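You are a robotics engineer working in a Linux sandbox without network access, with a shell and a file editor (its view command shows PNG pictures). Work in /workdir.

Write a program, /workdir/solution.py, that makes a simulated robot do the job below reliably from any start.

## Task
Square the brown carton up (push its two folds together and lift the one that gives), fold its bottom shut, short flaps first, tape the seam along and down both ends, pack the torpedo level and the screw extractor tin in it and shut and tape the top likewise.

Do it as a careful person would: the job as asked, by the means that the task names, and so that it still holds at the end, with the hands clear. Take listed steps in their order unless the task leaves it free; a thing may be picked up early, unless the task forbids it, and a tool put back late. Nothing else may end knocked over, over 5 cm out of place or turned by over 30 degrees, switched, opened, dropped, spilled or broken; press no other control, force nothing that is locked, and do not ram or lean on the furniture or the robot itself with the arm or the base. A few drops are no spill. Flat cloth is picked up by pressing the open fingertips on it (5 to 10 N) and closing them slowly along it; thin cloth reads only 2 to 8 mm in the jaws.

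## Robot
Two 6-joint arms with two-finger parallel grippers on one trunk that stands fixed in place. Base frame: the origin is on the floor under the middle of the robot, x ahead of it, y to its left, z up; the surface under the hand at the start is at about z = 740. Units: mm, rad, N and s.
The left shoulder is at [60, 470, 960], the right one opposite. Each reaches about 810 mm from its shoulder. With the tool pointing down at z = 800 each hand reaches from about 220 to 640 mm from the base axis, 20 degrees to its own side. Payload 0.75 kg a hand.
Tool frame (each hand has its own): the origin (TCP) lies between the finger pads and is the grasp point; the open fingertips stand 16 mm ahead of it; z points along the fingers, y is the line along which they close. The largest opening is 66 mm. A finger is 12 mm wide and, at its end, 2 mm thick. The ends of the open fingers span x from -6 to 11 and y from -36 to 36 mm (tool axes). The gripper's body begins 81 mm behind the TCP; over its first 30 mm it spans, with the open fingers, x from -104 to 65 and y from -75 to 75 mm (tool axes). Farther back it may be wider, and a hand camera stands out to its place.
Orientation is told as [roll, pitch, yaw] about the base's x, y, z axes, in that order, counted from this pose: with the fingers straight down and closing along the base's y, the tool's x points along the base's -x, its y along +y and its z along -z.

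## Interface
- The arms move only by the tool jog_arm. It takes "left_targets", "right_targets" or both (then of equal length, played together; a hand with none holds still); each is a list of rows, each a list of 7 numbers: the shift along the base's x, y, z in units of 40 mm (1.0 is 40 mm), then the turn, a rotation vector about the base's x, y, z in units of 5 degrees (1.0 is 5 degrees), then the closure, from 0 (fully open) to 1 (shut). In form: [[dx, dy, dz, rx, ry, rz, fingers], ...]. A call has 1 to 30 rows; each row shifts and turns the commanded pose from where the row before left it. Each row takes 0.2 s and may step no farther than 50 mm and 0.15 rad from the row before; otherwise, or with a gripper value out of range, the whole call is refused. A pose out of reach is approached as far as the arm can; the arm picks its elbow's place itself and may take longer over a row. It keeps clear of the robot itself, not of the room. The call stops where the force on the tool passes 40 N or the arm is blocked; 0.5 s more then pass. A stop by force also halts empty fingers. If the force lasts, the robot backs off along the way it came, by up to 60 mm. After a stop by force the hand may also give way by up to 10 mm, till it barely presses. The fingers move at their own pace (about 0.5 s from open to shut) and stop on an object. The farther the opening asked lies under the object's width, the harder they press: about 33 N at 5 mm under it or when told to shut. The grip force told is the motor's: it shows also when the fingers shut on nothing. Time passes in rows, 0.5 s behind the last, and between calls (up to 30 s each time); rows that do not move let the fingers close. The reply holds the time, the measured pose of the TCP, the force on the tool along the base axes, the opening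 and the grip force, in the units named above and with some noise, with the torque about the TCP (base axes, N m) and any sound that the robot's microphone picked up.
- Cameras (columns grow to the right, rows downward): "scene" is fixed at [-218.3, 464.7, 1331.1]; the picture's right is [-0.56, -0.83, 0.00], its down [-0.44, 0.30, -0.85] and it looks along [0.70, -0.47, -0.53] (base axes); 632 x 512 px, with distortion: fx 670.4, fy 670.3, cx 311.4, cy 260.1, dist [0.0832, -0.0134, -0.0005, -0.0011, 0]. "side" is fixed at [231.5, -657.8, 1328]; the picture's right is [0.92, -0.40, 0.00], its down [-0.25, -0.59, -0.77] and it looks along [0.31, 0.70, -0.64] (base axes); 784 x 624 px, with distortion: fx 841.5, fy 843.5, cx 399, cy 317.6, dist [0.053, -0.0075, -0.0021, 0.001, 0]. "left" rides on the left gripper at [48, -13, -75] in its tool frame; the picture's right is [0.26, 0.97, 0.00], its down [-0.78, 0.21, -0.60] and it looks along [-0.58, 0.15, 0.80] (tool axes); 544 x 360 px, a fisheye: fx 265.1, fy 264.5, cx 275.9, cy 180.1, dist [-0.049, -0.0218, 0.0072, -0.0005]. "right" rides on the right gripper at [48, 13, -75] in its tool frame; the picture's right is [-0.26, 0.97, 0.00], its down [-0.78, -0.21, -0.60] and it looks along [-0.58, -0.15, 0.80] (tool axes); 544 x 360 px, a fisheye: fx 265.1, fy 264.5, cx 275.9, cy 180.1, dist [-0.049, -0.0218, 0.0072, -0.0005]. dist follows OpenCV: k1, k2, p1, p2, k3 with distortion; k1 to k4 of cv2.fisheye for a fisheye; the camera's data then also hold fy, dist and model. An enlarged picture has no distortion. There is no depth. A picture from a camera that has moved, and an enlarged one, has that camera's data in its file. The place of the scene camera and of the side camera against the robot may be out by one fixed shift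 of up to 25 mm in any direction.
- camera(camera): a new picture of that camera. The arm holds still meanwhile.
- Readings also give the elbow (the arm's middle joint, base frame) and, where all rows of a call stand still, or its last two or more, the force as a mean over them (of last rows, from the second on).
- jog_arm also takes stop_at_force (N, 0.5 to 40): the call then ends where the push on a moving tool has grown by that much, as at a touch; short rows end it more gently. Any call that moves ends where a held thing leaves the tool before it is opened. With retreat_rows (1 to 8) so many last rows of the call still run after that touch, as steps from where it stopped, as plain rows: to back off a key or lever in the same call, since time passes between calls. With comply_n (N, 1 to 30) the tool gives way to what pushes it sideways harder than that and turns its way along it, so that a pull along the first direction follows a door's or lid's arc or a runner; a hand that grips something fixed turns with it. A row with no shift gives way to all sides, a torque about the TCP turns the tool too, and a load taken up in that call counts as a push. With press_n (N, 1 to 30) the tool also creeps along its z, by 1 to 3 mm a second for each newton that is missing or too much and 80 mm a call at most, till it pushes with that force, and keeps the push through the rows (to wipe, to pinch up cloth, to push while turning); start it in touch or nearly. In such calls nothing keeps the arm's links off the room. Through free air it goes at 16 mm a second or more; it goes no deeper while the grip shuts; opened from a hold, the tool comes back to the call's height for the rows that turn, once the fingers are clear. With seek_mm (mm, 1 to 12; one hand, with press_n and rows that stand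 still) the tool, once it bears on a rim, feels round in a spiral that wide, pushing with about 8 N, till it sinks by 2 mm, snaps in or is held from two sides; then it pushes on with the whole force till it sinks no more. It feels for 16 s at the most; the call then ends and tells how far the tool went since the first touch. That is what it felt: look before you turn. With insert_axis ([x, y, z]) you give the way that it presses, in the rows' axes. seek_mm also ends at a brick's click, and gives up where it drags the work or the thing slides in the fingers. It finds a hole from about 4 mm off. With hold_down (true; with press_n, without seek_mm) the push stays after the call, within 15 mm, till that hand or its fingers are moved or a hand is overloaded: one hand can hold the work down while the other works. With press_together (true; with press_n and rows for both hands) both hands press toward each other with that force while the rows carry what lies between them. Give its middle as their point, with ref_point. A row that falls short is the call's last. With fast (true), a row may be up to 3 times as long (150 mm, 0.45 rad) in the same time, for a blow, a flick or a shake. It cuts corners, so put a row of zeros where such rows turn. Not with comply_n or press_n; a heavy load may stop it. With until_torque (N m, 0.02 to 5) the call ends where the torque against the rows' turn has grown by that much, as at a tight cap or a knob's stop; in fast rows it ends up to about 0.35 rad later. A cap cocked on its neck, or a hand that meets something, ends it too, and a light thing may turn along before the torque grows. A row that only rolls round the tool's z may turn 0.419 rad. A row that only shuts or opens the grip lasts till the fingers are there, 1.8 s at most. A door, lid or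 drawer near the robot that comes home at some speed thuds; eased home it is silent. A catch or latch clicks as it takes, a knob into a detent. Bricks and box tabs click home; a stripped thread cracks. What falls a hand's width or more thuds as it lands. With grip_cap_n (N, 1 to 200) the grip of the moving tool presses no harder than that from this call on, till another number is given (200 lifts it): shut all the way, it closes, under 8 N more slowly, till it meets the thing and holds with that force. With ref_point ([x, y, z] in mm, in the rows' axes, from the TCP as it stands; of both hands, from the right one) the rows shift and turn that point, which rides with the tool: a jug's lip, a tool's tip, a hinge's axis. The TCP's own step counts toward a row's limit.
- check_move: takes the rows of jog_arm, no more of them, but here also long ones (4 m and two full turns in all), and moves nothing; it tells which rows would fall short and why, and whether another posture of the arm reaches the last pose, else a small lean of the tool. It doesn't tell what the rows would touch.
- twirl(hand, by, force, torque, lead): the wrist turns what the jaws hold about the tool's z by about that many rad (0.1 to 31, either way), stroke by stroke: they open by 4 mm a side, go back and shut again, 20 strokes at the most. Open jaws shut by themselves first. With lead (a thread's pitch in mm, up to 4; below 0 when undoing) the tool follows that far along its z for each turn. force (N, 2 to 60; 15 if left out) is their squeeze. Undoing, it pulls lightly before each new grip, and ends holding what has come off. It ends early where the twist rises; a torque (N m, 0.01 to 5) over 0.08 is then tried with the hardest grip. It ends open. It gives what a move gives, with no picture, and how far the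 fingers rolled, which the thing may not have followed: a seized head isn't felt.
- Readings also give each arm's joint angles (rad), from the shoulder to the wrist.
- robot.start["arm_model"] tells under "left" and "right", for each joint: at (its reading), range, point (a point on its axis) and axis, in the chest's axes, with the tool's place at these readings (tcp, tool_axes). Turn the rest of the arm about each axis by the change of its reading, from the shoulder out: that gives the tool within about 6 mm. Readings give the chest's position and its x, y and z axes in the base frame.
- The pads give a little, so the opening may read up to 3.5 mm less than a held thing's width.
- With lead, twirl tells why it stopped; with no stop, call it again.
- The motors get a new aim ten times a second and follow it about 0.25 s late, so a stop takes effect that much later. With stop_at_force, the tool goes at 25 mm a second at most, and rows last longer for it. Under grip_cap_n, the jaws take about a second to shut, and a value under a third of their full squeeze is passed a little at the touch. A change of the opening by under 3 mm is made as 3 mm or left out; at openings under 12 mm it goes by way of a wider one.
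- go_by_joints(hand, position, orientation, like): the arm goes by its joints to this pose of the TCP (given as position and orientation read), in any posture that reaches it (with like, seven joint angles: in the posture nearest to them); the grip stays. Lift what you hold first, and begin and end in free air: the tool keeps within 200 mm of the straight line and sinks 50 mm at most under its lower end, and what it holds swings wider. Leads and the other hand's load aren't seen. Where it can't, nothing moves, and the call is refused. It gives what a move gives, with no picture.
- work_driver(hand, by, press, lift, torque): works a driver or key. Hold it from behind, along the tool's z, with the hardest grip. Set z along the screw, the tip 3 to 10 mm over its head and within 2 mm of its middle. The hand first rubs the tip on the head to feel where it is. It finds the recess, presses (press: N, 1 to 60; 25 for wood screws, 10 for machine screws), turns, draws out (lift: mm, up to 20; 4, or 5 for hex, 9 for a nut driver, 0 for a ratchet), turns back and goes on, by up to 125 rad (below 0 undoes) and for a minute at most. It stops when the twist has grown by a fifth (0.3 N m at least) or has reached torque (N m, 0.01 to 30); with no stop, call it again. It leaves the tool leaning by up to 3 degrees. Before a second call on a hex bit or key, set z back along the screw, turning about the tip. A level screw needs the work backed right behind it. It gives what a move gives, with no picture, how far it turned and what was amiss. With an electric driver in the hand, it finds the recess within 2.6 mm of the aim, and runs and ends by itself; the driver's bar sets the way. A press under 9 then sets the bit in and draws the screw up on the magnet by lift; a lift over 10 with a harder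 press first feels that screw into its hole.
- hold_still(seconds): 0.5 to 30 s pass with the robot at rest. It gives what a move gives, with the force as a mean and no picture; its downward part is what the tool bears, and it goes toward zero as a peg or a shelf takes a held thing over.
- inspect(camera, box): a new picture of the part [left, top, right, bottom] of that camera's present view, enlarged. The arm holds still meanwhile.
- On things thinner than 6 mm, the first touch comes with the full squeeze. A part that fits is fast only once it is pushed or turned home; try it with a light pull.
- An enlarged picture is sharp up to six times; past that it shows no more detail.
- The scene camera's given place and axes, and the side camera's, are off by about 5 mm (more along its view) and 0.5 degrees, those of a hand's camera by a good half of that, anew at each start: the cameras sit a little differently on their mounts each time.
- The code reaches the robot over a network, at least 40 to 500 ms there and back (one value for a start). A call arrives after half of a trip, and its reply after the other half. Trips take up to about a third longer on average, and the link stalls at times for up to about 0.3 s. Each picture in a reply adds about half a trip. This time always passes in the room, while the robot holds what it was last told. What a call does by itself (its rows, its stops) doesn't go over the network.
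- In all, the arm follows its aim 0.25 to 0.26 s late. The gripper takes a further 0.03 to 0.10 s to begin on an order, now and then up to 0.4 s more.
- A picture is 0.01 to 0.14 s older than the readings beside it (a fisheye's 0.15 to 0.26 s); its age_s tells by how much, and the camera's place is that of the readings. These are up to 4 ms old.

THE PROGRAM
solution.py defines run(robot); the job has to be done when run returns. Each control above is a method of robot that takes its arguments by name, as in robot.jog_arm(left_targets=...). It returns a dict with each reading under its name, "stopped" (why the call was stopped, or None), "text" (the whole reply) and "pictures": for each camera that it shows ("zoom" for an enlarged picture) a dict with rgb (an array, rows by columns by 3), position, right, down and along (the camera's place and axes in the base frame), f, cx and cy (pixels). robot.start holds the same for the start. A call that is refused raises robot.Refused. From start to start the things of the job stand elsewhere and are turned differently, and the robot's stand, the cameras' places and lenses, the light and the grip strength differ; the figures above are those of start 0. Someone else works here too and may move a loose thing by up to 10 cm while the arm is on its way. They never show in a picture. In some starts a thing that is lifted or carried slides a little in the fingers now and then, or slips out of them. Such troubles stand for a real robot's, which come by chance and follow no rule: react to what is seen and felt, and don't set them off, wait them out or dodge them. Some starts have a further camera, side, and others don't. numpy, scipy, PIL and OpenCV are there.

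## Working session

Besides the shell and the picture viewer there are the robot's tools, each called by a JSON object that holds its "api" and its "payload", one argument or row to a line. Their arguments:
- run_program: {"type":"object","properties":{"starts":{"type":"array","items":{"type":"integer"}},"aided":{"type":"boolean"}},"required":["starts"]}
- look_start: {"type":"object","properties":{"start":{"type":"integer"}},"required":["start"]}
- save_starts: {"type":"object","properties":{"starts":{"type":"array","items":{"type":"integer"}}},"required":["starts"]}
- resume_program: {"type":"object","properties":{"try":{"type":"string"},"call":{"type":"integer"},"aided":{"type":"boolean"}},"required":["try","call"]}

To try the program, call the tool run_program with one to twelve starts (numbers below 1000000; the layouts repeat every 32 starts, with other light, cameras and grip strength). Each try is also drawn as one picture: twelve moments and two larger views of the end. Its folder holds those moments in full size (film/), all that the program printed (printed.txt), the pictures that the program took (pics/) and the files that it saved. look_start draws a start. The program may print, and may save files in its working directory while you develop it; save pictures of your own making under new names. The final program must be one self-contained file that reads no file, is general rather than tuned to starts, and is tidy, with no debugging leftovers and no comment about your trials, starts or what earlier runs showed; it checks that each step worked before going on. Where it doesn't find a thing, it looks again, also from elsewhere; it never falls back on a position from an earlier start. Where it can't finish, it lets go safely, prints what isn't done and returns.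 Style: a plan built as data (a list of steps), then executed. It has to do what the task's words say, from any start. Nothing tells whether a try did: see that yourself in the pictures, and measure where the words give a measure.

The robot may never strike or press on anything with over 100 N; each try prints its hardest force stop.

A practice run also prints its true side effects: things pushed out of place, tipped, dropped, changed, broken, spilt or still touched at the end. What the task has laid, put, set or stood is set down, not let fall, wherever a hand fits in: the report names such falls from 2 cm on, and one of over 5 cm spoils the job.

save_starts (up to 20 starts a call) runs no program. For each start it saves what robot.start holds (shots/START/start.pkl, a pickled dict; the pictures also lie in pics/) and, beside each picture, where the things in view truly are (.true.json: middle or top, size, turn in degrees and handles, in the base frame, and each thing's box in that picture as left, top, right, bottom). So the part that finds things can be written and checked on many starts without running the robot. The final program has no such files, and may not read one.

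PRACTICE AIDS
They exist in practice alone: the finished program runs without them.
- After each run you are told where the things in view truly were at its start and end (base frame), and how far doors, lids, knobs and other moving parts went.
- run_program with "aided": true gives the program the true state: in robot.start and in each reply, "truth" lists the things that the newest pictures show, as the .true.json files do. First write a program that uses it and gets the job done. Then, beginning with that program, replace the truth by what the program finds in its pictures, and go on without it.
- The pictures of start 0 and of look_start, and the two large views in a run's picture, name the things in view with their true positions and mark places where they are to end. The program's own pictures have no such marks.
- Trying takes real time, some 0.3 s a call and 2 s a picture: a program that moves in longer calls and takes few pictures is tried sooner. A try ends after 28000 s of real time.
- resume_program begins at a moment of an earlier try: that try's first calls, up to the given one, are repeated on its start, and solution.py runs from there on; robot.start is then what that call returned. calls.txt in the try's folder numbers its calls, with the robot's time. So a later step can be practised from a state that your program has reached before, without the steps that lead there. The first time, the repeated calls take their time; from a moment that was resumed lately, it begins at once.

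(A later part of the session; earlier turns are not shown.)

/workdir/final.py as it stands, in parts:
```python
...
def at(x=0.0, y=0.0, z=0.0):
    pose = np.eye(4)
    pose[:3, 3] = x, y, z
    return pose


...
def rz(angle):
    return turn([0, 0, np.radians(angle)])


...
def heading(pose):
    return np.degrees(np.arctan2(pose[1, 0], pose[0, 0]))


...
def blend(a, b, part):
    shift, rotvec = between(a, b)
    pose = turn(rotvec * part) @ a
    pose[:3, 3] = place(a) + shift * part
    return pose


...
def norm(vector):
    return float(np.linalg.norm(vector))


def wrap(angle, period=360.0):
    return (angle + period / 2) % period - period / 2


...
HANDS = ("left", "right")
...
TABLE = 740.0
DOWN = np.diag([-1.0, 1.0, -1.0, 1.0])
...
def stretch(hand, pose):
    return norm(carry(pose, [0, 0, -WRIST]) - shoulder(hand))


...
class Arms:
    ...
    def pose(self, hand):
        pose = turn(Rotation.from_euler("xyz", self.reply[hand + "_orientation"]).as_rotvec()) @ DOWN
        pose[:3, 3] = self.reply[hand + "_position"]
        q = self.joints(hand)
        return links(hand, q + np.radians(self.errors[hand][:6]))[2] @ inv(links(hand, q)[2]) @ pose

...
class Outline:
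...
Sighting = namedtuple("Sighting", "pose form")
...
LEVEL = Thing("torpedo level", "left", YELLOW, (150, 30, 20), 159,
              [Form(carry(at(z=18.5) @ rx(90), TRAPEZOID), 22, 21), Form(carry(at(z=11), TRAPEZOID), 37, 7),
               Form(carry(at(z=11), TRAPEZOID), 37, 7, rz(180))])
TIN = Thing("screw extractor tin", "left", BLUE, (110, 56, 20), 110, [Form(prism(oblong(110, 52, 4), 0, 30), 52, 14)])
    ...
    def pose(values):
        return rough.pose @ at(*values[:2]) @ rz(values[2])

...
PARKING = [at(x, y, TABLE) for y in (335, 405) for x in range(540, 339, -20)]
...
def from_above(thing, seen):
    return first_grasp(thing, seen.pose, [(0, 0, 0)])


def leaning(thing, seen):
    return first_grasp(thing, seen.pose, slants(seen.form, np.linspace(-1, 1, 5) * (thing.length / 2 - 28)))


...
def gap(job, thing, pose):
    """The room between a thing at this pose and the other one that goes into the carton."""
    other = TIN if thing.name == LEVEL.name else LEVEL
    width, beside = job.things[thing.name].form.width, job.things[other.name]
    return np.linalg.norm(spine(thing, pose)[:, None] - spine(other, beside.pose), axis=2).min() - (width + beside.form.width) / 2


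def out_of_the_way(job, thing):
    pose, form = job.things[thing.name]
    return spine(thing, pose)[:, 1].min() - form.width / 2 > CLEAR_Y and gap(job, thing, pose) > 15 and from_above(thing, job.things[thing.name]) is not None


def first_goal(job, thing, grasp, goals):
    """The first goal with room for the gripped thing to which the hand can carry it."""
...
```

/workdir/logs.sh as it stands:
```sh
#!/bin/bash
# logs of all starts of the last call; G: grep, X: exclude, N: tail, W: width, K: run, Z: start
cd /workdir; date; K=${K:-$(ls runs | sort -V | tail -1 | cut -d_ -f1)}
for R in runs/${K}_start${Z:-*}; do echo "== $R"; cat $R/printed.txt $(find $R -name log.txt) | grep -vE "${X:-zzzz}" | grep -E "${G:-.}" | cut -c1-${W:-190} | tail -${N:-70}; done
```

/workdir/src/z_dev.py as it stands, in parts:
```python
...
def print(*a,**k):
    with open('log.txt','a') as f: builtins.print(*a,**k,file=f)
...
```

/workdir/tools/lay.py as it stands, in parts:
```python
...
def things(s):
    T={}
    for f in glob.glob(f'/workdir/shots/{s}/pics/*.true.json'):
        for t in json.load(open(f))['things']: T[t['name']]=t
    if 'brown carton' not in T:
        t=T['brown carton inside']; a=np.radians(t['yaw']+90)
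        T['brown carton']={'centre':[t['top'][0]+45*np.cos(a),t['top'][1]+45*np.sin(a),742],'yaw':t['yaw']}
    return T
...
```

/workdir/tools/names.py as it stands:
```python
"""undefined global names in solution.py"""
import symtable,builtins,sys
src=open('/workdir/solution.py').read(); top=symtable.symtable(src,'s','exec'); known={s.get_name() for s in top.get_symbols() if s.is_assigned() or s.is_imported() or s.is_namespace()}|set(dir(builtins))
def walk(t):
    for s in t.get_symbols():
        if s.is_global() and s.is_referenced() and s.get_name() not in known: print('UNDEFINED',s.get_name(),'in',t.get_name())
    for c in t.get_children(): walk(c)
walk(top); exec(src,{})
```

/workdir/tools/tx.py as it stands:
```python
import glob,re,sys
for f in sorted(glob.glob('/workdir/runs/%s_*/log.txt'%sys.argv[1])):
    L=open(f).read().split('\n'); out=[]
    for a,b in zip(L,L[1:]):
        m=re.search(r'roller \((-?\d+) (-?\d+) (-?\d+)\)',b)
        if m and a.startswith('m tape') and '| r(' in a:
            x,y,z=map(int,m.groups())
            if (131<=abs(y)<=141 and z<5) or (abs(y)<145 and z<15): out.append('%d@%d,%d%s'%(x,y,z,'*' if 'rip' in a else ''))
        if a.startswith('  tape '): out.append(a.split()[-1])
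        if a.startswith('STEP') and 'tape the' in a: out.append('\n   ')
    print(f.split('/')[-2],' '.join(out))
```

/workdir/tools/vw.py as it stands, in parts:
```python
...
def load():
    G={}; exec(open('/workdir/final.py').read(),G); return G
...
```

View /tmp/m.png

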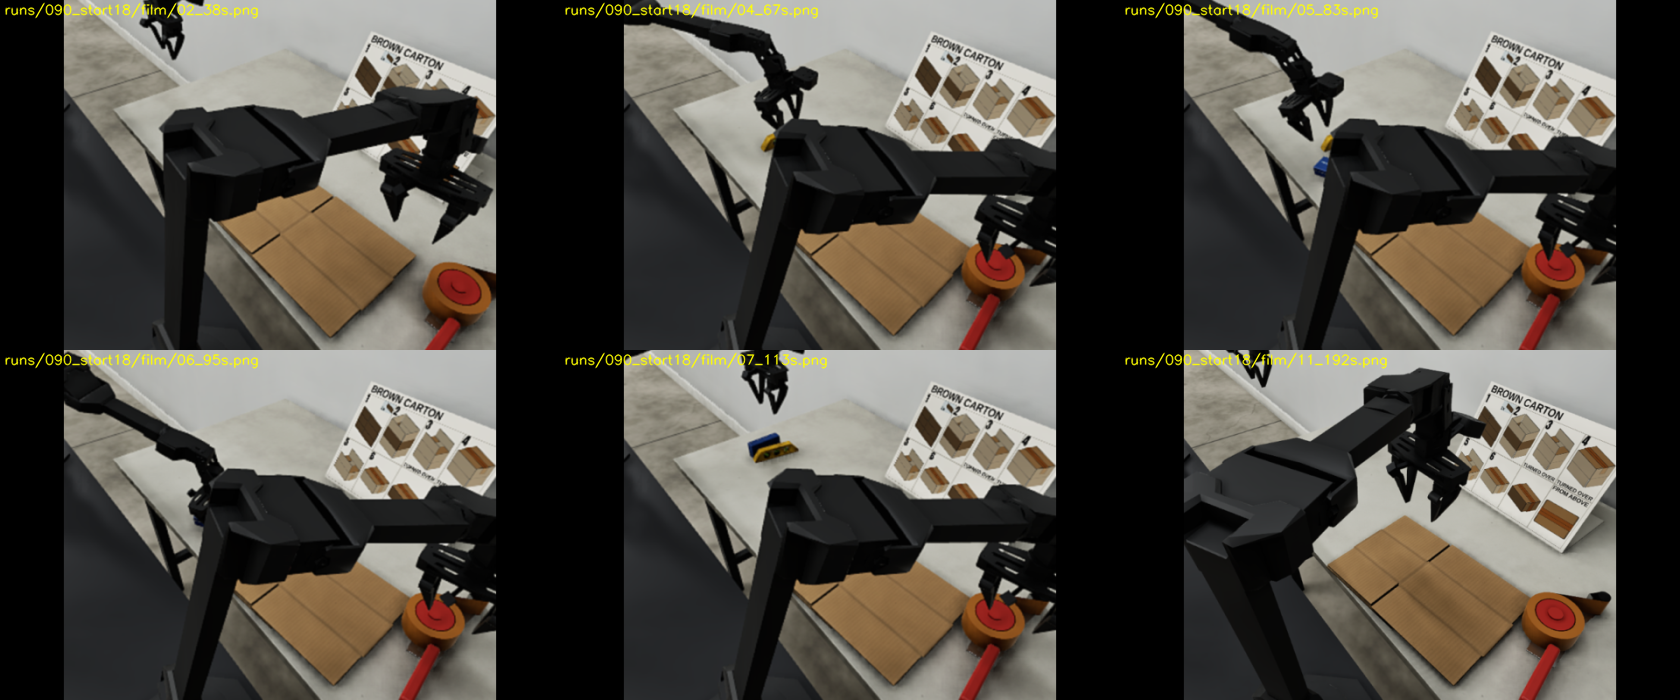

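```bash
cd /workdir; cat src/d_carton.py
```

```text
# ---------------------------------------------------------------- squaring

SQUARING = at(400, -85, TABLE)
STANDING = at(400, -20, TABLE)
PACKING = at(385, -5, TABLE)
TAPING = {ON_FLAPS: at(385, -115, TABLE) @ rz(60), ON_BOTTOM: at(402, -115, TABLE) @ rz(60)}
PATCH = at(0, -95, 14) @ DOWN @ TIPS  # the right hand's fingertips on the flat carton


def look_from_above(job):
    job.look(lambda: {"right": at(-20, 0, 200 + WIDTH * cosd(job.skew) / 2) @ job.carton @ PATCH, "left": HOME["left"]})


def lies_ready(job):
    look_from_above(job)
    return close_to(job.carton, SQUARING, 20, 9) or job.skew < 75


def slide_flat(job):
    """Slide the flat carton, under the fingertips, to where both hands reach its folds."""
    hand, down = "right", {"right": downward(7)}
    if lies_ready(job):
        return
    job.move({hand: at(z=25) @ job.carton @ PATCH})
    job.move({hand: [job.carton @ PATCH] * 3}, step=10, push=down)
    job.move({hand: [blend(job.carton, SQUARING, part) @ PATCH for part in (0.25, 0.5, 0.75, 1)]}, step=10, push=down)
    job.carton = SQUARING
    job.move({hand: at(z=40) @ job.aim[hand]}, step=15)


def square(job):
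    """Push the two folds together, lift the one that gives, and bend the walls past square so that they stay."""
    opened = 0 if job.skew > 80 else 90 - job.skew

    def stop(y, z):
        """The left hand's shut fingers at the left fold."""
        return job.carton @ at(0, y, z) @ rx(-45) @ DOWN @ TIPS

    def fold(angle):
        return job.carton @ at(-22, -110 - WIDTH * cosd(angle) - CARD * sind(angle) ** 2, CARD + WIDTH * sind(angle))

    def behind(angle, press, lean=0, tilt=25):
        """One finger of the right hand stands behind the right fold, the other hovers over the carton."""
        return (fold(angle) @ at(0, press * cosd(angle), -1 - 7 * min(1, angle / 30) - press * sind(angle) / 2)
                @ rx(lean * max(0, 1 - angle / 50)) @ ry(-tilt) @ rz(-45) @ DOWN @ at(-9.7, 33) @ TIPS)

    def on_top(angle):
        return fold(angle) @ at(46, 47, CARD) @ ry(3) @ rz(-45) @ DOWN @ at(-9.7, -33) @ TIPS

    def apart():
        return norm(carry(job.pose("left"), [0, 0, 16]) - carry(job.pose("right"), [9.7, -33, 16]))

    def gives(lean, press):
        """Whether the folds come nearer as the right one is lifted; if not, the carton only tilts and is laid down again."""
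        above = {"left": stop(145, 50), "right": at(z=50) @ behind(opened, -30, lean)}
        job.swing(above, grip={"left": 1, "right": 0})
        job.settle(above)
        job.move({"left": stop(145, -2), "right": behind(opened, -30, lean)}, step=12, touch=True)
        floor = carry(inv(job.carton) @ job.pose("left"), [0, 0, 16])[2] - 4
        job.move({"left": [stop(130, floor)] * 2, "right": [behind(opened, depth, lean) for depth in (-15, press - 3)]}, step=6, touch=True)
        before, lifts = apart(), [(opened + 1, press), (opened + 5, press), (opened + 10, press), (opened + 20, 16), (opened + 30, 15)]
        if opened < 30:
            job.move({"right": [behind(angle, depth, lean) for angle, depth in lifts]}, step=10, touch=True)
            if apart() > before - 7:
                job.move({"right": [behind(angle, 8, lean) for angle, _ in lifts[::-1]] + [behind(opened, -30, lean)]}, step=10)
                job.move({hand: at(z=80) @ job.aim[hand] for hand in HANDS})
                look_from_above(job)
                return False
        job.move({"right": [behind(angle, 12, lean) for angle in np.linspace(opened + 30 * (opened < 30), 95, 14)[1:]]}, step=10, touch=True)
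        return True

    require(gives(-2, 21) or gives(0, 24) or gives(-5, 24), "the right fold does not give")
    job.skew = 0
    job.move({"right": [behind(96, 0, tilt=13)]}, step=6, push={"right": downward(11)})
    job.move({"right": on_top(98)}, step=6, push={"right": downward(11)})
    job.move({"left": [stop(150, 20), stop(230, 130), stop(280, 230)]}, step=15)
    job.move({"right": [on_top(angle) for angle in range(100, 136, 5)]}, step=10, push={"right": downward(6)})
    job.move({"right": [on_top(angle) for angle in range(130, 89, -5)] + [at(z=40) @ on_top(90)]}, step=12)


# ---------------------------------------------------------------- turning and short flaps


def fork(hand, frame, x, z, dip, depth, roll=0, width=66):
    """A hand at its end of the carton: the lower fingertip lies at x and z on the end wall, `depth` inside it.

    At the turned carton the wrist slews back toward the shoulder as far as the arm's reach needs it."""
    side = SIDE[hand]
    for slew in range(0, 81, 4):
        pose = frame @ at(x, side * (123.5 - depth), z) @ rz(-slew) @ ry(roll) @ rx(side * (dip - 90)) @ DOWN @ at(y=-side * width / 2) @ TIPS
        if stretch(hand, pose) < REACH - 18:
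            break
    return pose


def forks(*stop):
    return {hand: fork(hand, *stop) for hand in HANDS}


def pads(frame, dip, depth):
    """Both fingertips of each hand side by side on its end wall."""
    return {hand: frame @ at(0, SIDE[hand] * (123.5 - depth)) @ rx(SIDE[hand] * (dip - 90)) @ rz(90 * SIDE[hand]) @ DOWN @ at(-2) @ TIPS
            for hand in HANDS}


def through(*pairs):
    """The two hands' paths through these pairs of poses."""
    return {hand: [pair[hand] for pair in pairs] for hand in HANDS}


def squeeze(job, frame):
    return {hand: -SIDE[hand] * job.clamping * frame[:3, 1] for hand in HANDS}


def clamped(job):
    """Whether the hands squeeze and the carton holds them apart."""
    aimed, apart = (norm(place(poses("left")) - place(poses("right"))) for poses in (job.aim.get, job.pose))
    return job.push["left"].any() and -6 < apart - aimed < 18


def clamp(job, frame, targets, force=14):
    job.move(targets, step=8, touch=True)
    job.clamping = force
    job.clamping *= job.press(squeeze(job, frame))
    require(clamped(job), "the carton is not between the hands")


def look_from_sides(job):
    job.look(lambda: forks(job.carton, 0, 215, 35, -90))


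def look_from_ends(job):
    job.look(lambda: forks(job.rim(), 0, 80, 66, -25))


def is_square(job):
    look_from_sides(job)
    return abs(job.skew) < 20


def stand(job):
    """Clamp the lying carton by its end walls and stand it up, with its bottom flaps on top."""
    if job.height != LYING:
        return
    require(is_square(job), "the carton is not square")
    lying, upright = job.carton @ at(0, -WIDTH / 2 * sind(job.skew), 88), STANDING @ at(z=136) @ ry(90)
    high = [at(z=925 - frame[2, 3]) @ frame for frame in (lying, upright)]
    job.move(forks(lying, -30, 0, 0, -25))
    job.settle(forks(lying, -30, 0, 0, -25))
    clamp(job, lying, forks(lying, -30, 0, 0, 2))
    job.move(forks(high[0], -30, 0, 0, 2), step=15, push=squeeze(job, lying))
    job.move(through(*[forks(blend(*high, part), -30, 0, 0, 2) for part in np.linspace(0, 1, 16)[1:]]), push=squeeze(job, STANDING))
    require(clamped(job), "the carton slipped from between the hands")
    job.carton, job.height, job.skew, job.flaps = STANDING, ON_FLAPS, 0, UP
    job.move(forks(upright, -30, 0, 0, 2), step=10, push=squeeze(job, STANDING))
    job.move(through(*[forks(job.rim(), 0, -17, -10, 2, roll) for roll in range(90, -1, -15)]), push=squeeze(job, STANDING))


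def stands(job):
    if not clamped(job):
        look_from_sides(job)
    return job.height == ON_FLAPS


def short_flaps(job):
    """Lever both short flaps in with the upper fingers and crease them, the right one most, so that they stay down."""
    if not clamped(job):
        look_from_sides(job)
        job.move(through(forks(job.rim(), 0, 20, 15, -50), forks(job.rim(), 0, -17, 0, -25)))
        job.settle(forks(job.rim(), 0, -17, 0, -25))
        clamp(job, job.carton, forks(job.rim(), 0, -17, 0, 2))
    rim = job.rim()

    def deep(depth):
        return {"left": fork("left", rim, 0, -55, 68, depth) @ rz(-20), "right": fork("right", rim, 0, -48, 78, depth, width=25) @ rz(20)}

    job.move(through(*[forks(rim, 0, -17, dip, 2) for dip in range(0, 67, 11)]), push=squeeze(job, rim))
    job.flaps = SHORT_DOWN
    job.move(through(*[forks(rim, 0, -17, 66, -10)] * 3), step=8)
    job.move(deep(-7), step=8, touch=True)
    job.move(deep(3), step=5, touch=True)
    with suppress(Trouble):  # the robot ends this call when the creased flap slips out of the pinch
        job.fingers("right", 25, touch=True)
    job.fingers("right", 66, touch=True)
    job.move(deep(-7), step=5, touch=True)
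    job.move(through(forks(rim, 0, -14, 66, -8), forks(rim, 0, 30, 66, -14)), step=10)


def short_flaps_down(job):
    look_from_ends(job)
    return min(job.flaps[1], job.flaps[3]) > 40


def swivel(job, goal):
    """Clamp the end walls and slide the carton to the goal."""
    if stands_at(job, goal):
        return
    start, end = job.rim(), goal @ at(z=job.height)
    job.move(through(forks(start, 0, 30, 66, -14), forks(start, 0, -14, 66, -12)), step=12)
    clamp(job, start, forks(start, 0, -14, 66, 2), 12)
    for parts in np.linspace(0, 1, 13)[1:].reshape(3, 4):
        frames = [blend(start, end, part) for part in parts]
        job.move(through(*[forks(frame, 0, -11, 66, 2) for frame in frames]), step=15, push=squeeze(job, frames[-1]))
        job.carton = frames[-1] @ at(z=-job.height)
    job.move(forks(end, 0, -14, 66, -10), step=6)
    job.move(forks(end, 0, 56, 75, -20), step=12)


def stands_at(job, goal):
    """Folding the long flaps shifts the carton a little; from then on it may stand farther off."""
    look_from_ends(job)
    return close_to(job.carton, goal, *((36, 13) if job.height in job.creased else (22, 8)))


def turn_over(job):
    """Lift the carton by its end walls and set it down on its taped bottom."""
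    if job.height == ON_BOTTOM:
        return
    job.move(forks(job.rim(), 0, 40, 66, -80))
    job.move(pads(job.carton @ at(z=170), 15, -70), rest=1)
    require(job.see_carton(job.views()), "the carton is not to be seen")
    start, end = job.carton @ at(z=120), PACKING @ at(z=69) @ ry(-180)
    job.move(pads(start, 8, -20), step=15)
    job.settle(pads(start, 8, -20))
    clamp(job, start, pads(start, 8, 0))
    job.move(pads(at(z=52) @ start, 3, 0), step=12, push=squeeze(job, start))
    frames = [blend(job.carton, PACKING, part) @ at(z=172 - 45 * max(0, 2 * part - 1) ** 2) @ ry(-180 * part) for part in np.linspace(0, 1, 31)]
    job.move(through(*[pads(frame, 0, 0) for frame in frames[1:]]), push=squeeze(job, PACKING))
    require(clamped(job), "the carton slipped from between the hands")
    job.carton, job.height, job.flaps = PACKING, ON_BOTTOM, UP
    job.move(through(pads(at(z=25) @ end, -8, 0), pads(at(z=-3) @ end, -12, 0)), step=8, push=squeeze(job, PACKING))
    job.move(through(pads(end, -12, -10), pads(end, -12, -15)), step=6)
    job.move(through(pads(at(z=30) @ end, -25, -40), pads(at(z=145) @ end, -35, -80)))


def stands_open(job):
    look_from_sides(job)
    return job.height == ON_BOTTOM and np.abs(job.flaps).max() < 20


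# ---------------------------------------------------------------- packing

BLUENESS = {TIN.name: (1.8, np.inf), LEVEL.name: (0, 0.48)}  # against the card's; it holds in shade and in glare


def over_floor(job, side, y, z, cant=0, tilt=0):
    """The left hand in or over the carton: its body only just fits between the long flaps, so the fingers cant aside."""
    return job.carton @ at(0, y, z + 96) @ ry(-side * cant) @ at(z=-96) @ rx(-tilt) @ rz(-90) @ DOWN


def pack(job, thing, side):
    """Set a thing on the carton's floor, along the near (-1) or the far (1) wall."""
    hand = "left"
    if packed(job, thing, side):
        return
    job.move({hand: over_floor(job, side, 200, 240, 0, 6)})
    take_from_above(job, thing)
    width = job.width(hand)
    job.move({hand: at(z=210) @ job.aim[hand]}, step=20)
    job.swing({hand: over_floor(job, side, 12, 238, 0, 6)})
    job.move({hand: over_floor(job, side, 12, 140, 8, 3)}, step=15)
    job.settle({hand: over_floor(job, side, 12, 140, 8, 3)})
    job.move({hand: [over_floor(job, side, 16, z, cant) for z, cant in ((80, 12), (50, 16), (27 + width / 7, 16))]}, step=10)
    release(job, hand, room=10)
    job.move({hand: [over_floor(job, side, 16, 80, 12), over_floor(job, side, 16, 140, 8, 3), over_floor(job, side, 16, 225, 0, 6)]}, step=15)


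def packed(job, thing, side):
    job.look(lambda: {"left": over_floor(job, side, 60, 240, 0, 6), "right": fork("right", job.carton, 0, 215, 35, -90)})
    view = job.view("left")
    pixels = view.pixels(carry(job.carton, list(product(np.arange(-80, 81, CELL), np.arange(-116, 117, CELL), [20]))))
    red, blue = (view.sample(cv2.GaussianBlur(view.rgb[..., k], (0, 0), 1.5), pixels, 0.0) + 0.003 for k in (0, 2))
    blueness, (least, most) = (blue / red)[red + blue > 0.06], BLUENESS[thing.name]
    blueness /= np.median(blueness)
    return ((least < blueness) & (blueness < most)).sum() * CELL ** 2 > 0.4 * thing.mark[0] * thing.mark[1]
```

```bash
cd /workdir; cat src/e_tape.py; python3 tools/tx.py 090 | cut -c1-200; G='TROUBLE|END|CRASH|HALT|Not done|UNSEEN' N=30 W=170 X=start18 K=090 ./logs.sh
```

```text
# ---------------------------------------------------------------- long flaps


def reach_in(job, hand, x, y, z, dip=50, slew=0):
    """A hand that points in from its end of the carton, its fingers closing across the seam."""
    side = SIDE[hand]
    return job.rim() @ at(x, y, z) @ rz(slew) @ rx(side * (dip - 90)) @ rz(-90 * side) @ DOWN @ TIPS


def long_flaps(job):
    """The left hand holds its short flap down and backs the carton while the right one folds the near flap;
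    then it folds the far flap and stays on both, a fingertip on each side of the seam."""
    def left(x, y, z, dip=50):
        return reach_in(job, "left", x, y, z, dip)

    def near(angle, radius=62, y=45):
        x, z = -85 + radius * sind(angle) - 5 * cosd(angle), 4 + radius * cosd(angle) + 9 * sind(angle) ** 4
        return reach_in(job, "right", x, y, z + 4 * sind(angle) * cosd(angle), slew=-15)

    def far(angle, radius=58):
        return left(52 - radius * sind(angle) + 3 * cosd(angle), 62, 4 + radius * cosd(angle) + 4 * sind(angle))

    job.look(lambda: {"left": left(40, 190, 110), "right": at(z=70) @ near(-25, 62, -150)})
    if job.flaps[2] > 30:
        job.move({"left": left(0, 70, 100)})
        job.move({"left": left(0, 62, 13)}, step=8, touch=True)
        job.press({"left": downward(17)})
        job.flaps = SHUT
        return
    ready = {"left": left(72, 170, 80, 35), "right": at(z=70) @ near(-25)}
    job.move(ready, grip={"left": 0, "right": 1})
    job.settle(ready)
    job.creased.add(job.height)
    job.move({"left": [left(72, 125, 45, 35), left(72, 92, 12, 35), left(58, 88, -6, 35)]}, step=10, touch=True)
    job.move({"right": [near(-25), near(0), near(15), near(30), near(45), near(60, 60, 32), near(75, 55, 18), near(90, 45, 5)]}, step=10, touch=True)
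    job.press({"right": downward(11)})
    job.flaps = NEAR_AJAR
    job.move({"left": [left(66, 75, 15, 40), *(far(angle) for angle in (-12, 0, 15, 30, 45, 60)), far(75, 55), left(0, 62, 13)]}, step=10, touch=True)
    job.press({"left": downward(17)})
    job.flaps = SHUT
    job.move({"right": [at(z=40) @ near(90, 45, 5), at(z=100) @ near(90, 45, -140)]}, step=15, grip={"right": 0}, rest=1)


def long_flaps_down(job):
    borne = 0 < carry(inv(job.rim()) @ job.pose("left"), [0, 0, 16])[2] < 25
    return borne and job.see_carton(job.views()) and min(job.flaps) > 70


# ---------------------------------------------------------------- tape

UPRIGHT = np.array([[0, 0, -1, 0], [0, -1, 0, 0], [-1, 0, 0, 0], [0, 0, 0, 1.0]])  # the gun on the seam, in the carton's axes


def on_handle(tilt):
    """The right hand in the gun's frame, reaching along the handle toward the roller."""
    return HANDLE @ ry(-tilt) @ rz(180) @ DOWN


def for_taping(thing, seen):
    grip = at(z=29) @ on_handle(36)
    ready = seen.form.roll == 0 and close_to(seen.pose, GUN_STAND, 35, 10)
    return Grasp(at(z=75) @ grip, at(z=30) @ grip, grip, grip) if ready else None


def fetch_gun(job):
    grasp = take(job, GUN, for_taping)
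    if grasp is None:
        shift_gun(job, GUN_STAND)
        grasp = take(job, GUN, for_taping)
    require(grasp is not None, "the tape gun does not lie at its stand")
    job.load["right"] = Load(GUN, GUN_STAND @ grasp.grip)
    job.move({"right": at(z=75) @ job.aim["right"]}, step=12)


def holds_gun(job):
    return job.holds("right")


def gun_in_hand(job):
    """The right hand's pose in the gun's frame, as the left camera sees it: the gun sags and slides in the fingers."""
    view, hand = job.view("left"), job.pose("right")

    def held(values):
        return at(*values[:3]) @ on_handle(values[3])

    fits = [fit([view], lambda values: carry(hand @ inv(held(values)), TAPE_SHAPE), [0, 0, 0, tilt], [5, 2, 6, 6], ORANGE) for tilt in (50, 43, 36)]
    fits = [found for found in fits if found.share > 0.5 and abs(found.values[0]) < 12]
    return held(max(fits, key=merit).values) if fits else on_handle(46)


def tape(job):
    """Stick the tape's end on the right end wall, roll it up, along the seam and down the left end wall, and cut it."""
    hand, top, held = "right", job.rim() @ at(z=6), on_handle(50)
    track = (7, 14, 0)[job.tapings[job.height] % 3]  # a further strip runs a little to one side
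    job.tapings[job.height] += 1

    def gun(y, z, lean, x=0):
        """The hand's pose for a place of the roller; the farther over the gun leans, the more it sags off the seam."""
        return top @ at(track + max(0, lean) / 4 + x, y, z) @ rx(-lean) @ UPRIGHT @ held

    def roll(stops, along=0, up=0, step=8):
        job.move({hand: [gun(*stop) for stop in stops]}, step=step, touch=True, push={hand: top[:3, :3] @ [0, along, up]})

    def aside(x, y, z):
        return top @ at(x, y, z) @ ry(50) @ rz(180) @ DOWN @ TIPS

    job.travel(hand, gun(-165, 45, 5), high=True)
    require(job.holds(hand), "the tape gun slipped out of the fingers")
    held = gun_in_hand(job)
    job.point[hand] = place(inv(held))
    job.move({hand: [gun(-165, 10, 0, -7), gun(-160, -52, -5, -7)]}, step=15)
    job.move({hand: gun(-150, -52, -5, -7)}, step=6)
    job.heard.clear()
    roll([(-135, -52, -5, -7)] * 3, 16, step=5)
    roll([(-135, -10, -5, -7)], 16, 3, step=5)
    for higher in (3, 15):  # till the top bears the roller
        roll([(-135, 30 + higher, -5, -7)], 13, 3, step=5)
        job.move({hand: gun(-104, 26 + higher, -5)}, step=5)
        roll([(-104, 12, -5)] * 2, 0, -15, step=5)
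        if job.pose(hand)[2, 3] > job.aim[hand][2, 3] - 7:
            break
    roll([(-90, 12, -5), (0, 12, -10)], 3, -15)
    job.move({"left": [at(z=30) @ job.aim["left"], at(*top[:3, :3] @ [20, 60, 60]) @ job.aim["left"]]})
    job.swing({"left": aside(90, 50, 50)})
    job.move({"left": [aside(66, 40, 18), aside(62, 40, 6)]}, step=8, touch=True)
    job.press({"left": downward(15)})
    roll([(60, 12, 0), (100, 12, 30), (115, 12, 57, -2), (126, 12, 57, -2)], 3, -15)
    job.move({hand: [gun(134, 14, 57, -2), gun(152, 12, 57, -2)]}, step=5)
    job.move({hand: gun(150, -4, 58, -2)}, step=6)
    roll([(135, -4, 58)] * 3, -11, step=5)
    roll([(135, -46, 58, 7)], -11, -3, step=5)
    roll([(135, -50, 45, 7), (137, -50, 33, 7)], -7)
    job.move({hand: [gun(165, -50, 35), gun(180, 45, 30), gun(195, 70, 30)]}, step=15)
    job.point[hand] = np.zeros(3)
    job.move({"left": at(z=60) @ job.aim["left"]}, step=15)
    job.swing({"left": HOME["left"]})


def tape_cut(job):
    return job.heard["rip"] > 0 and job.heard["snap"] > 0


def lay_gun_down(job, goal):
    if job.load["right"]:
        put_back(job, "right")
    else:
        shift_gun(job, goal)


def tape_shows(view, rim, strip):
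    """For each y and z on the carton's middle line, whether it is richer in colour than the card beside it, or glossy."""
    def colours(xs):
        pixels = view.pixels(carry(rim, [[(x, y, z) for x in xs] for y, z in strip]))
        return np.stack([view.sample(view.rgb[..., k], pixels, 0.0) + 0.01 for k in (0, 2)])

    red, blue = np.median(colours((-10, -5, 5, 10)), axis=2)
    beside = colours((-42, -36, 36, 42))
    card_red, card_blue = beside[:, np.arange(len(strip)), beside[0].argmax(axis=1)]
    return (red > 0.5 * card_red) & ((card_blue / card_red - blue / red > 0.12) | (red + blue > 1.25 * (card_red + card_blue)))


def over_ends(job):
    return {"left": reach_in(job, "left", 0, 150, 80, 80), "right": reach_in(job, "right", -40, -140, 60, 85)}


def look_down_ends(job):
    for hand, pose in over_ends(job).items():
        job.travel(hand, pose, grip={hand: 0})
    job.move({hand: reach_in(job, hand, 0, SIDE[hand] * 150, 20, 85) for hand in HANDS}, rest=1)


def taped(job):
    """Whether tape shows all along the seam and down both end walls."""
    views = job.views()
    job.move(over_ends(job))
    require(job.see_carton(views), "the carton is not to be seen")
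    seam = np.any([tape_shows(view, job.rim(), [(y, 6) for y in range(-110, 111, 20)]) for view in views], axis=0)
    ends = [tape_shows(view, job.rim(), [(SIDE[view.hand] * 123.7, z) for z in (-7, -24, -42)]) for view in views]
    return seam.all() and np.all(ends)
090_start10 
    6@-136,-75 9@-136,-26* 11@-90,11* 5@24,11* 5@136,-5* 6@139,-26* 5@138,-70* .########### ####.####### ### ### 
    -1@-137,-30* -1@-90,10* -3@25,10* -2@130,5* -12@138,-27* ############ ##.#.####### ### ###
090_start13 
    -2@-136,-65 8@-136,-7* -1@-89,11* 0@29,11* -4@141,-7* 6@136,-30* 9@136,-71* ..########## ###.######## ### ### 
    -5@-137,-29* -6@-87,10* -5@31,11* -8@135,-4* -10@137,-32* ############ ##.######### ### ###
090_start14 
    -5@-144,-63 0@-134,-70 10@-135,-12* 3@-86,11* -2@28,11* 0@144,-9* 5@136,-28* 6@138,-73* .########### ####.####### ### ### 
    0@-135,-27* 0@-87,11* 0@29,10* -6@137,-6* -5@137,-33* ############ ##...####### ### ###
090_start18 
090_start2 
    0@-137,-72 5@-136,-20* 3@-86,11* 0@26,11* -1@140,-5* 6@137,-27* 3@137,-70* .########### #####.###### ### ### 
    0@-136,-27* 1@-89,11* 3@26,11* -2@134,-1* 2@137,-25* .########### ############ ### ###
090_start20 
    -3@-137,-68 8@-136,-7* -1@-75,11* -7@32,12* -6@139,-4 6@135,-28* 10@136,-70* .########### ############ ### ### 
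    -9@-138,-24* -4@-73,11* -5@33,10* -7@138,1 3@137,-30* ############ ##.######### ### ###
090_start29 
    -3@-136,-73 4@-137,-17* 1@-77,13* 0@34,12* -2@138,-8* 9@136,-30* 9@136,-74* .########### ####.####### ### ### 
    0@-136,-24* -3@-84,11* -5@35,11* -5@136,-4* -2@137,-31* ############ ####.####### ### ###
090_start4 
    0@-134,-70 9@-135,-25* 9@-87,11* 1@23,11* 4@140,-9* 8@136,-29* 8@137,-72* .########### ####.####### ### ### 
    1@-137,-30* 5@-94,11* 0@21,10* 0@131,3* -1@136,-29* ############ ##.#.####### ### ###
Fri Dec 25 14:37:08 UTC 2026
== runs/090_start10
END t=855/1089 troubles 0
== runs/090_start13
TROUBLE stopped in row 7 (right hand): the held thing left the tool; the commanded pose is now the measured one
TROUBLE stopped in row 5 (left hand): the held thing left the tool; the commanded pose is now the measured one
END t=1111/1344 troubles 2
== runs/090_start14
END t=821/1080 troubles 0
== runs/090_start18
TROUBLE stopped in row 5 (left hand): the force on the tool passed its limit at 40 N (the readings are from after the stop); the
TROUBLE stopped in row 5 (left hand): the force on the tool passed its limit at 44 N (the readings are from after the stop); the
TROUBLE stopped in row 5 (left hand): the force on the tool passed its limit at 45 N (the readings are from after the stop); the
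TROUBLE stopped in row 5 (left hand): the force on the tool passed its limit at 48 N (the readings are from after the stop); the
Not done: put the level aside; slide the flat carton into reach; square the carton up; stand the carton bottom up; fold the bottom's short flaps; turn the carton to tape 
END t=192/235 troubles 4
== runs/090_start2
END t=892/1133 troubles 0
== runs/090_start20
TROUBLE stopped in row 11 (left hand): the held thing left the tool; the commanded pose is now the measured one
END t=907/1169 troubles 1
== runs/090_start29
END t=756/1009 troubles 0
== runs/090_start4
END t=810/1064 troubles 0
```

```bash
cd /workdir; ls shots | head -50 | tr '\n' ' '; ls shots/0 shots/0/pics; python3 - <<'E'
import json,glob
f=sorted(glob.glob('shots/18/pics/*.true.json'))
print(f)
print(json.dumps(json.load(open(f[0])))[:1500])
E
ls tools; cat mk.sh
```

```text
0 1 10 11 12 13 14 15 16 17 18 19 2 20 21 22 23 24 25 26 27 28 29 3 30 31 4 5 6 7 8 9 shots/0:
pics
start.pkl

shots/0/pics:
000_left.json
000_left.png
000_left.true.json
000_right.json
000_right.png
000_right.true.json
000_scene.json
000_scene.png
000_scene.true.json
000_side.json
000_side.png
000_side.true.json
['shots/18/pics/000_left.true.json', 'shots/18/pics/000_right.true.json', 'shots/18/pics/000_scene.true.json', 'shots/18/pics/000_side.true.json']
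{"time_s": 0.0, "things": [{"name": "torpedo level", "centre": [480.0, 122.0, 759.0], "size": [159.0, 22.0, 37.0], "yaw": 180.0, "tilt": 0, "foot_top_z": [740.0, 777.0], "box": [267, 118, 303, 197]}, {"name": "brown carton inside", "top": [384.0, -219.0, 828.0], "size": [228.0, 158.0], "yaw": -88.0}, {"name": "screw extractor tin", "centre": [451.0, -19.0, 755.0], "size": [110.0, 52.0, 30.0], "yaw": 116.0, "tilt": 0, "foot_top_z": [740.0, 770.0], "box": [185, 109, 240, 157]}, {"name": "brown carton back wall", "centre": [436.0, -387.0, 752.0], "moves": "turns", "axis": [-1.0, -0.04, 0.0], "pivot": [441.0, -507.0, 750.0], "now": 178.0, "shut_open": [90.0, 0.0], "box": [6, 53, 96, 146]}, {"name": "brown carton back bottom flap", "centre": [342.0, -391.0, 752.0], "handles": [[309.0, -431.0, 752.0]], "moves": "turns", "axis": [0.04, -1.0, 0.0], "pivot": [385.0, -389.0, 752.0], "now": 0.0, "shut_open": [90.0, 0.0], "box": [6, 9, 100, 115]}, {"name": "brown carton front bottom flap", "centre": [335.0, -221.0, 742.0], "handles": [[299.0, -183.0, 742.0]], "moves": "turns", "axis": [-0.04, 1.0, 0.0], "pivot": [378.0, -219.0, 742.0], "now": 0.0, "shut_open": [90.0, 0.0], "box": [38, -1, 175, 111]}, {"name": "brown carton left bottom flap", "centre": [338.0, -186.0, 749.0], "handles": [[304.0, -214.0, 750.0]], "moves": "turns", "axis": [0.04, -1.0, 0.03], "pivot": [381.0, -184.0, 749.0], "now": 0.0, "shut_open": [90.0, 0.0], "box": [60, 11, 171, 106]}, {"name": "brown carton left wall",
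covs.py
ctx.sh
ears.py
fake.py
forces.py
forms.py
forms2.py
gunfind.py
kin.py
lay.py
mont.py
names.py
packcheck.py
sub.py
tapecheck.py
tl.sh
tl2.sh
tx.py
u.py
v.py
vw.py
#!/bin/bash
# usage: [R=run_start S=step] [LOOK="'tape',"] [PEEK=3,4] [STOP=n] [MT=n] mk.sh [extra.py]   (S: resume where that step first begins; prints the call)
cd /workdir
python3 - "$@" <<'PY'
import glob,os,sys,pickle,base64
E=os.environ.get; S=''; CALL=0
if E('R'):
    d=sorted(glob.glob(f"runs/{E('R')}*"))[-1]
    L=[l.split() for l in open(d+'/state.txt')]; L=[l for l in L if pickle.loads(base64.b64decode(l[1]))['index']==int(E('S'))][int(E('K','0'))]
    S=L[1]; CALL=L[0]; print('resume',d,'call',CALL)
src=''.join(open(f).read() for f in sorted(glob.glob('src/[a-y]_*.py')))
open('final.py','w').write(src)
open('solution.py','w').write(src+open('src/z_dev.py').read()+f"CALL={CALL}\nSTATE='{S}'\nLOOK=[{E('LOOK','')}]\nPEEK=[{E('PEEK','')}]\nSTOP={E('STOP','99')}\nMAXTROUBLE={E('MT','3')}\n"+''.join(open(f).read() for f in sys.argv[1:]))
PY
python3 tools/names.py; date
```

```bash
cd /workdir; cat > tools/parksim.py <<'E'
import sys, json, glob
sys.path.insert(0,'.')
exec(open('final.py').read())
def layout(s):
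    out={}
    for f in glob.glob(f'shots/{s}/pics/*.true.json'):
        for t in json.load(open(f))['things']:
            if t['name'] in (LEVEL.name,TIN.name): out[t['name']]=Sighting(at(*t['centre'][:2],TABLE)@rz(t['yaw']),(LEVEL if t['name']==LEVEL.name else TIN).forms[0])
    return out
class J: pass
def least(job,thing,goal):
    start=job.things[thing.name].pose
    return min(gap(job,thing,blend(start,goal,p)) for p in np.linspace(0,1,15))
def sim(s,order,prefer):
    job=J(); job.things=layout(s); log=[]
    if len(job.things)<2: return ['?']
    ths=[TIN,LEVEL]
    if order=='left': ths.sort(key=lambda t:-job.things[t.name].pose[1,3])
    for thing in ths:
        if out_of_the_way(job,thing): continue
        for _ in range(4):
            seen=job.things[thing.name]
            g=from_above(thing,seen)
            if g: break
            hand=next((h for h in HANDS if leaning(thing._replace(hand=h),seen)),None)
            if hand is None: return log+['rake']
            th=thing._replace(hand=hand); g=leaning(th,seen); pose=seen.pose
            shifts = sorted(product(range(-210, 1, 15), range(0, 211, 15)), key=lambda shift: norm(shift) + 4 * max(0, stretch("left", at(*shift, 24) @ pose @ DOWN) - 555))
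            goal=first_goal(job,th,g,[at(*sh)@pose for sh in shifts])
            log.append(f'{thing.name[0]}n{least(job,thing,goal):.0f}')
            job.things[thing.name]=Sighting(goal,seen.form)
        turns = sorted((0, 180), key=lambda angle: abs(wrap(angle - heading(job.things[thing.name].pose))))
        goals=[spot @ rz(angle) for spot in PARKING for angle in turns]
        if prefer: goals.sort(key=lambda goal: least(job,thing,goal)<18)
        try: goal=first_goal(job,thing,g,goals)
        except Trouble: return log+['noroom']
        log.append(f'{thing.name[0]}p{least(job,thing,goal):.0f}({goal[0,3]:.0f},{goal[1,3]:.0f})')
        job.things[thing.name]=Sighting(goal,seen.form)
    return log
for s in range(32):
    j=J(); j.things=layout(s)
    print(s, 'gap0', round(gap(j,TIN,j.things[TIN.name].pose)) if len(j.things)==2 else None, '|', *sim(s,'tin',False),'|',*sim(s,'left',False),'|',*sim(s,'left',True))
E
./mk.sh; python3 tools/parksim.py
```

```text
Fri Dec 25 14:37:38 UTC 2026
0 gap0 111 | sp39(540,335) tp-25(540,405) | sp39(540,335) tp-25(540,405) | sp39(540,335) tp23(360,405)
1 gap0 141 | sp141(540,335) tp-33(540,405) | sp141(540,335) tp-33(540,405) | sp141(540,335) tp29(340,405)
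2 gap0 51 | sn20 sp34(540,335) tp-34(540,405) | tp45(540,335) sn85 sp-32(540,405) | tp45(540,335) sn85 sp-32(540,405)
3 gap0 33 | sp33(540,335) tp-23(540,405) | sp33(540,335) tp-23(540,405) | sp33(540,335) tp26(360,405)
4 gap0 153 | sn141 sp141(540,335) tp-34(540,405) | sn141 sp141(540,335) tp-34(540,405) | sn141 sp141(540,335) tp22(360,405)
5 gap0 100 | sp-32(540,335) tp-36(540,405) | tp100(540,335) sp-34(540,405) | tp100(540,335) sp31(360,405)
6 gap0 99 | sp99(540,335) tp-30(540,405) | sp99(540,335) tp-30(540,405) | sp99(540,335) tp26(340,405)
7 gap0 53 | sp53(540,335) tp-29(540,405) | sp53(540,335) tp-29(540,405) | sp53(540,335) tp-29(540,405)
8 gap0 136 | sn72 sp72(540,335) tp-33(540,405) | sn72 sp72(540,335) tp-33(540,405) | sn72 sp72(540,335) tp-33(540,405)
9 gap0 113 | sn39 sp-33(400,335) tp-36(540,405) | tp73(540,335) sn50 sp-34(540,405) | tp73(540,335) sn50 sp-34(540,405)
10 gap0 81 | sn42 sn42 sn42 sn42 sp40(540,335) tp-27(540,405) | tp81(540,335) sn195 sp-33(540,405) | tp81(540,335) sn195 sp-33(540,405)
11 gap0 53 | sp49(540,335) tp-33(540,405) | tp-6(540,335) sp-36(540,405) | tp53(540,335) sp-36(540,405)
12 gap0 155 | sn45 sp43(540,335) tp-35(540,405) | tp144(540,335) sn112 sp-36(540,405) | tp144(540,335) sn112 sp-36(540,405)
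13 gap0 50 | sn44 sp44(540,335) tp-34(540,405) | tp0(540,335) sn36 sp-33(540,405) | tp40(540,335) sn36 sp-33(540,405)
14 gap0 56 | sn31 sp34(540,335) tp-35(540,405) | tp54(540,335) sn144 sp-35(540,405) | tp54(540,335) sn144 sp-35(540,405)
15 gap0 173 | sn118 sp118(540,335) tp-30(540,405) | sn118 sp118(540,335) tp-30(540,405) | sn118 sp118(540,335) tp20(360,405)
16 gap0 165 | sn77 sp77(540,335) tp-36(540,405) | tp91(540,335) sn92 sp-36(540,405) | tp91(540,335) sn92 sp-36(540,405)
17 gap0 77 | sp-28(540,335) tp-36(540,405) | tp70(540,335) sp-30(540,405) | tp70(540,335) sp21(360,405)
18 gap0 55 | sn28 sp-31(540,335) tp-28(540,405) | tp55(540,335) sn239 sp-32(540,405) | tp55(540,335) sn239 sp22(340,405)
19 gap0 84 | sp45(540,335) tp-34(540,405) | tp30(540,335) sp-36(540,405) | tp30(540,335) sp-36(540,405)
20 gap0 83 | sn37 sp35(540,335) tp-35(540,405) | tp-16(540,335) sn79 sp-33(540,405) | tp59(540,335) sn79 sp-33(540,405)
21 gap0 12 | sn6 sp37(540,335) tp-36(540,405) | sn6 sp37(540,335) tp-36(540,405) | sn6 sp37(540,335) tp-36(540,405)
22 gap0 37 | sp37(540,335) tp-27(540,405) | sp37(540,335) tp-27(540,405) | sp37(540,335) tp21(340,405)
23 gap0 196 | sn70 sp32(540,335) tp-36(540,405) | tp128(540,335) sn51 sp-35(540,405) | tp128(540,335) sn51 sp-35(540,405)
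24 gap0 213 | sp87(540,335) rake | rake | rake
25 gap0 150 | sn130 sp130(540,335) tp-36(540,405) | sn130 sp130(540,335) tp-36(540,405) | sn130 sp130(540,335) tp22(360,405)
26 gap0 150 | sn110 sp110(540,335) tp-34(540,405) | sn110 sp110(540,335) tp-34(540,405) | sn110 sp110(540,335) tp20(360,405)
27 gap0 34 | sn34 sp62(540,335) tn90 tp-36(540,405) | sn34 sp62(540,335) tn90 tp-36(540,405) | sn34 sp62(540,335) tn90 tp-36(540,405)
28 gap0 48 | sp48(540,335) tp-33(540,405) | sp48(540,335) tp-33(540,405) | sp48(540,335) tp-33(540,405)
29 gap0 76 | sp76(540,335) tp-33(540,405) | sp76(540,335) tp-33(540,405) | sp76(540,335) tp27(340,405)
30 gap0 118 | sp118(540,335) tp-36(540,405) | sp118(540,335) tp-36(540,405) | sp118(540,335) tp32(340,405)
31 gap0 181 | sn146 sp146(540,335) tp-36(540,405) | sn146 sp146(540,335) tp-36(540,405) | sn146 sp146(540,335) tp21(360,405)
```

```bash
cd /workdir; sed -i 's/^def layout(s):/PARKING = [at(x, y, TABLE) for y in (405, 335) for x in range(540, 339, -20)]\ndef layout(s):/' tools/parksim.py; sed -i "s/\*sim(s,'left',False),'|',/*sim(s,'tin',True),'|',/" tools/parksim.py; python3 tools/parksim.py | sed 's/(540,405)/F/g; s/(540,335)/N/g'
```

```text
0 gap0 111 | sp77F tp33N | sp77F tp33N | sp77F tp33N
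1 gap0 141 | sp141F tp33N | sp141F tp33N | sp141F tp33N
2 gap0 51 | sn20 sp35F tp33N | sn20 sp35F tp33N | tp51F sn155 sp33N
3 gap0 33 | sp33F tp33N | sp33F tp33N | sp33F tp33N
4 gap0 153 | sn141 sp141F tp33N | sn141 sp141F tp33N | sn141 sp141F tp33N
5 gap0 100 | sp-33F tp33N | sp-33F tp33N | tp100F sp33N
6 gap0 99 | sp99F tp33N | sp99F tp33N | sp99F tp33N
7 gap0 53 | sp53F tp33N | sp53F tp33N | sp53F tp33N
8 gap0 136 | sn72 sp72F tp33N | sn72 sp72F tp33N | sn72 sp72F tp33N
9 gap0 113 | sn39 sp-25F tp33N | sn39 sp-25F tp33N | tp112F sn89 sp33N
10 gap0 81 | sn42 sn42 sn42 sn42 sp40F tp33N | sn42 sn42 sn42 sn42 sp40F tp33N | tp81F sn265 sp33N
11 gap0 53 | sp50F tp33N | sp50F tp33N | tp24(520,405) sp33N
12 gap0 155 | sn45 sp42F tp33N | sn45 sp42F tp33N | tp87F sn182 sp33N
13 gap0 50 | sn44 sp44F tp33N | sn44 sp44F tp33N | tp21(520,405) sn107 sp33N
14 gap0 56 | sn31 sp34F tp33N | sn31 sp34F tp33N | tp22(520,405) sn214 sp33N
15 gap0 173 | sn118 sp118F tp33N | sn118 sp118F tp33N | sn118 sp118F tp33N
16 gap0 165 | sn77 sp77F tp33N | sn77 sp77F tp33N | tp109F sn162 sp33N
17 gap0 77 | sp-27F tp33N | sp23(400,405) tp33N | tp77F sp33N
18 gap0 55 | sn28 sp-32F tp33N | sn28 sp-32F tp33N | tp55F sn306 sp33N
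19 gap0 84 | sp78F tp33N | sp78F tp33N | tp48F sp33N
20 gap0 83 | sn37 sp37F tp33N | sn37 sp37F tp33N | tp22(480,405) sn149 sp33N
21 gap0 12 | sn6 sp37F tp33N | sn6 sp37F tp33N | sn6 sp37F tp33N
22 gap0 37 | sp37F tp33N | sp37F tp33N | sp37F tp33N
23 gap0 196 | sn70 sp37F tp33N | sn70 sp37F tp33N | tp171F sn121 sp33N
24 gap0 213 | sp109F rake | sp109F rake | rake
25 gap0 150 | sn130 sp130F tp33N | sn130 sp130F tp33N | sn130 sp130F tp33N
26 gap0 150 | sn110 sp110F tp33N | sn110 sp110F tp33N | sn110 sp110F tp33N
27 gap0 34 | sn34 sp62F tn160 tp33N | sn34 sp62F tn160 tp33N | sn34 sp62F tn160 tp33N
28 gap0 48 | sp48F tp33N | sp48F tp33N | sp48F tp33N
29 gap0 76 | sp76F tp33N | sp76F tp33N | sp76F tp33N
30 gap0 118 | sp118F tp33N | sp118F tp33N | sp118F tp33N
31 gap0 181 | sn146 sp146F tp33N | sn146 sp146F tp33N | sn146 sp146F tp33N
```

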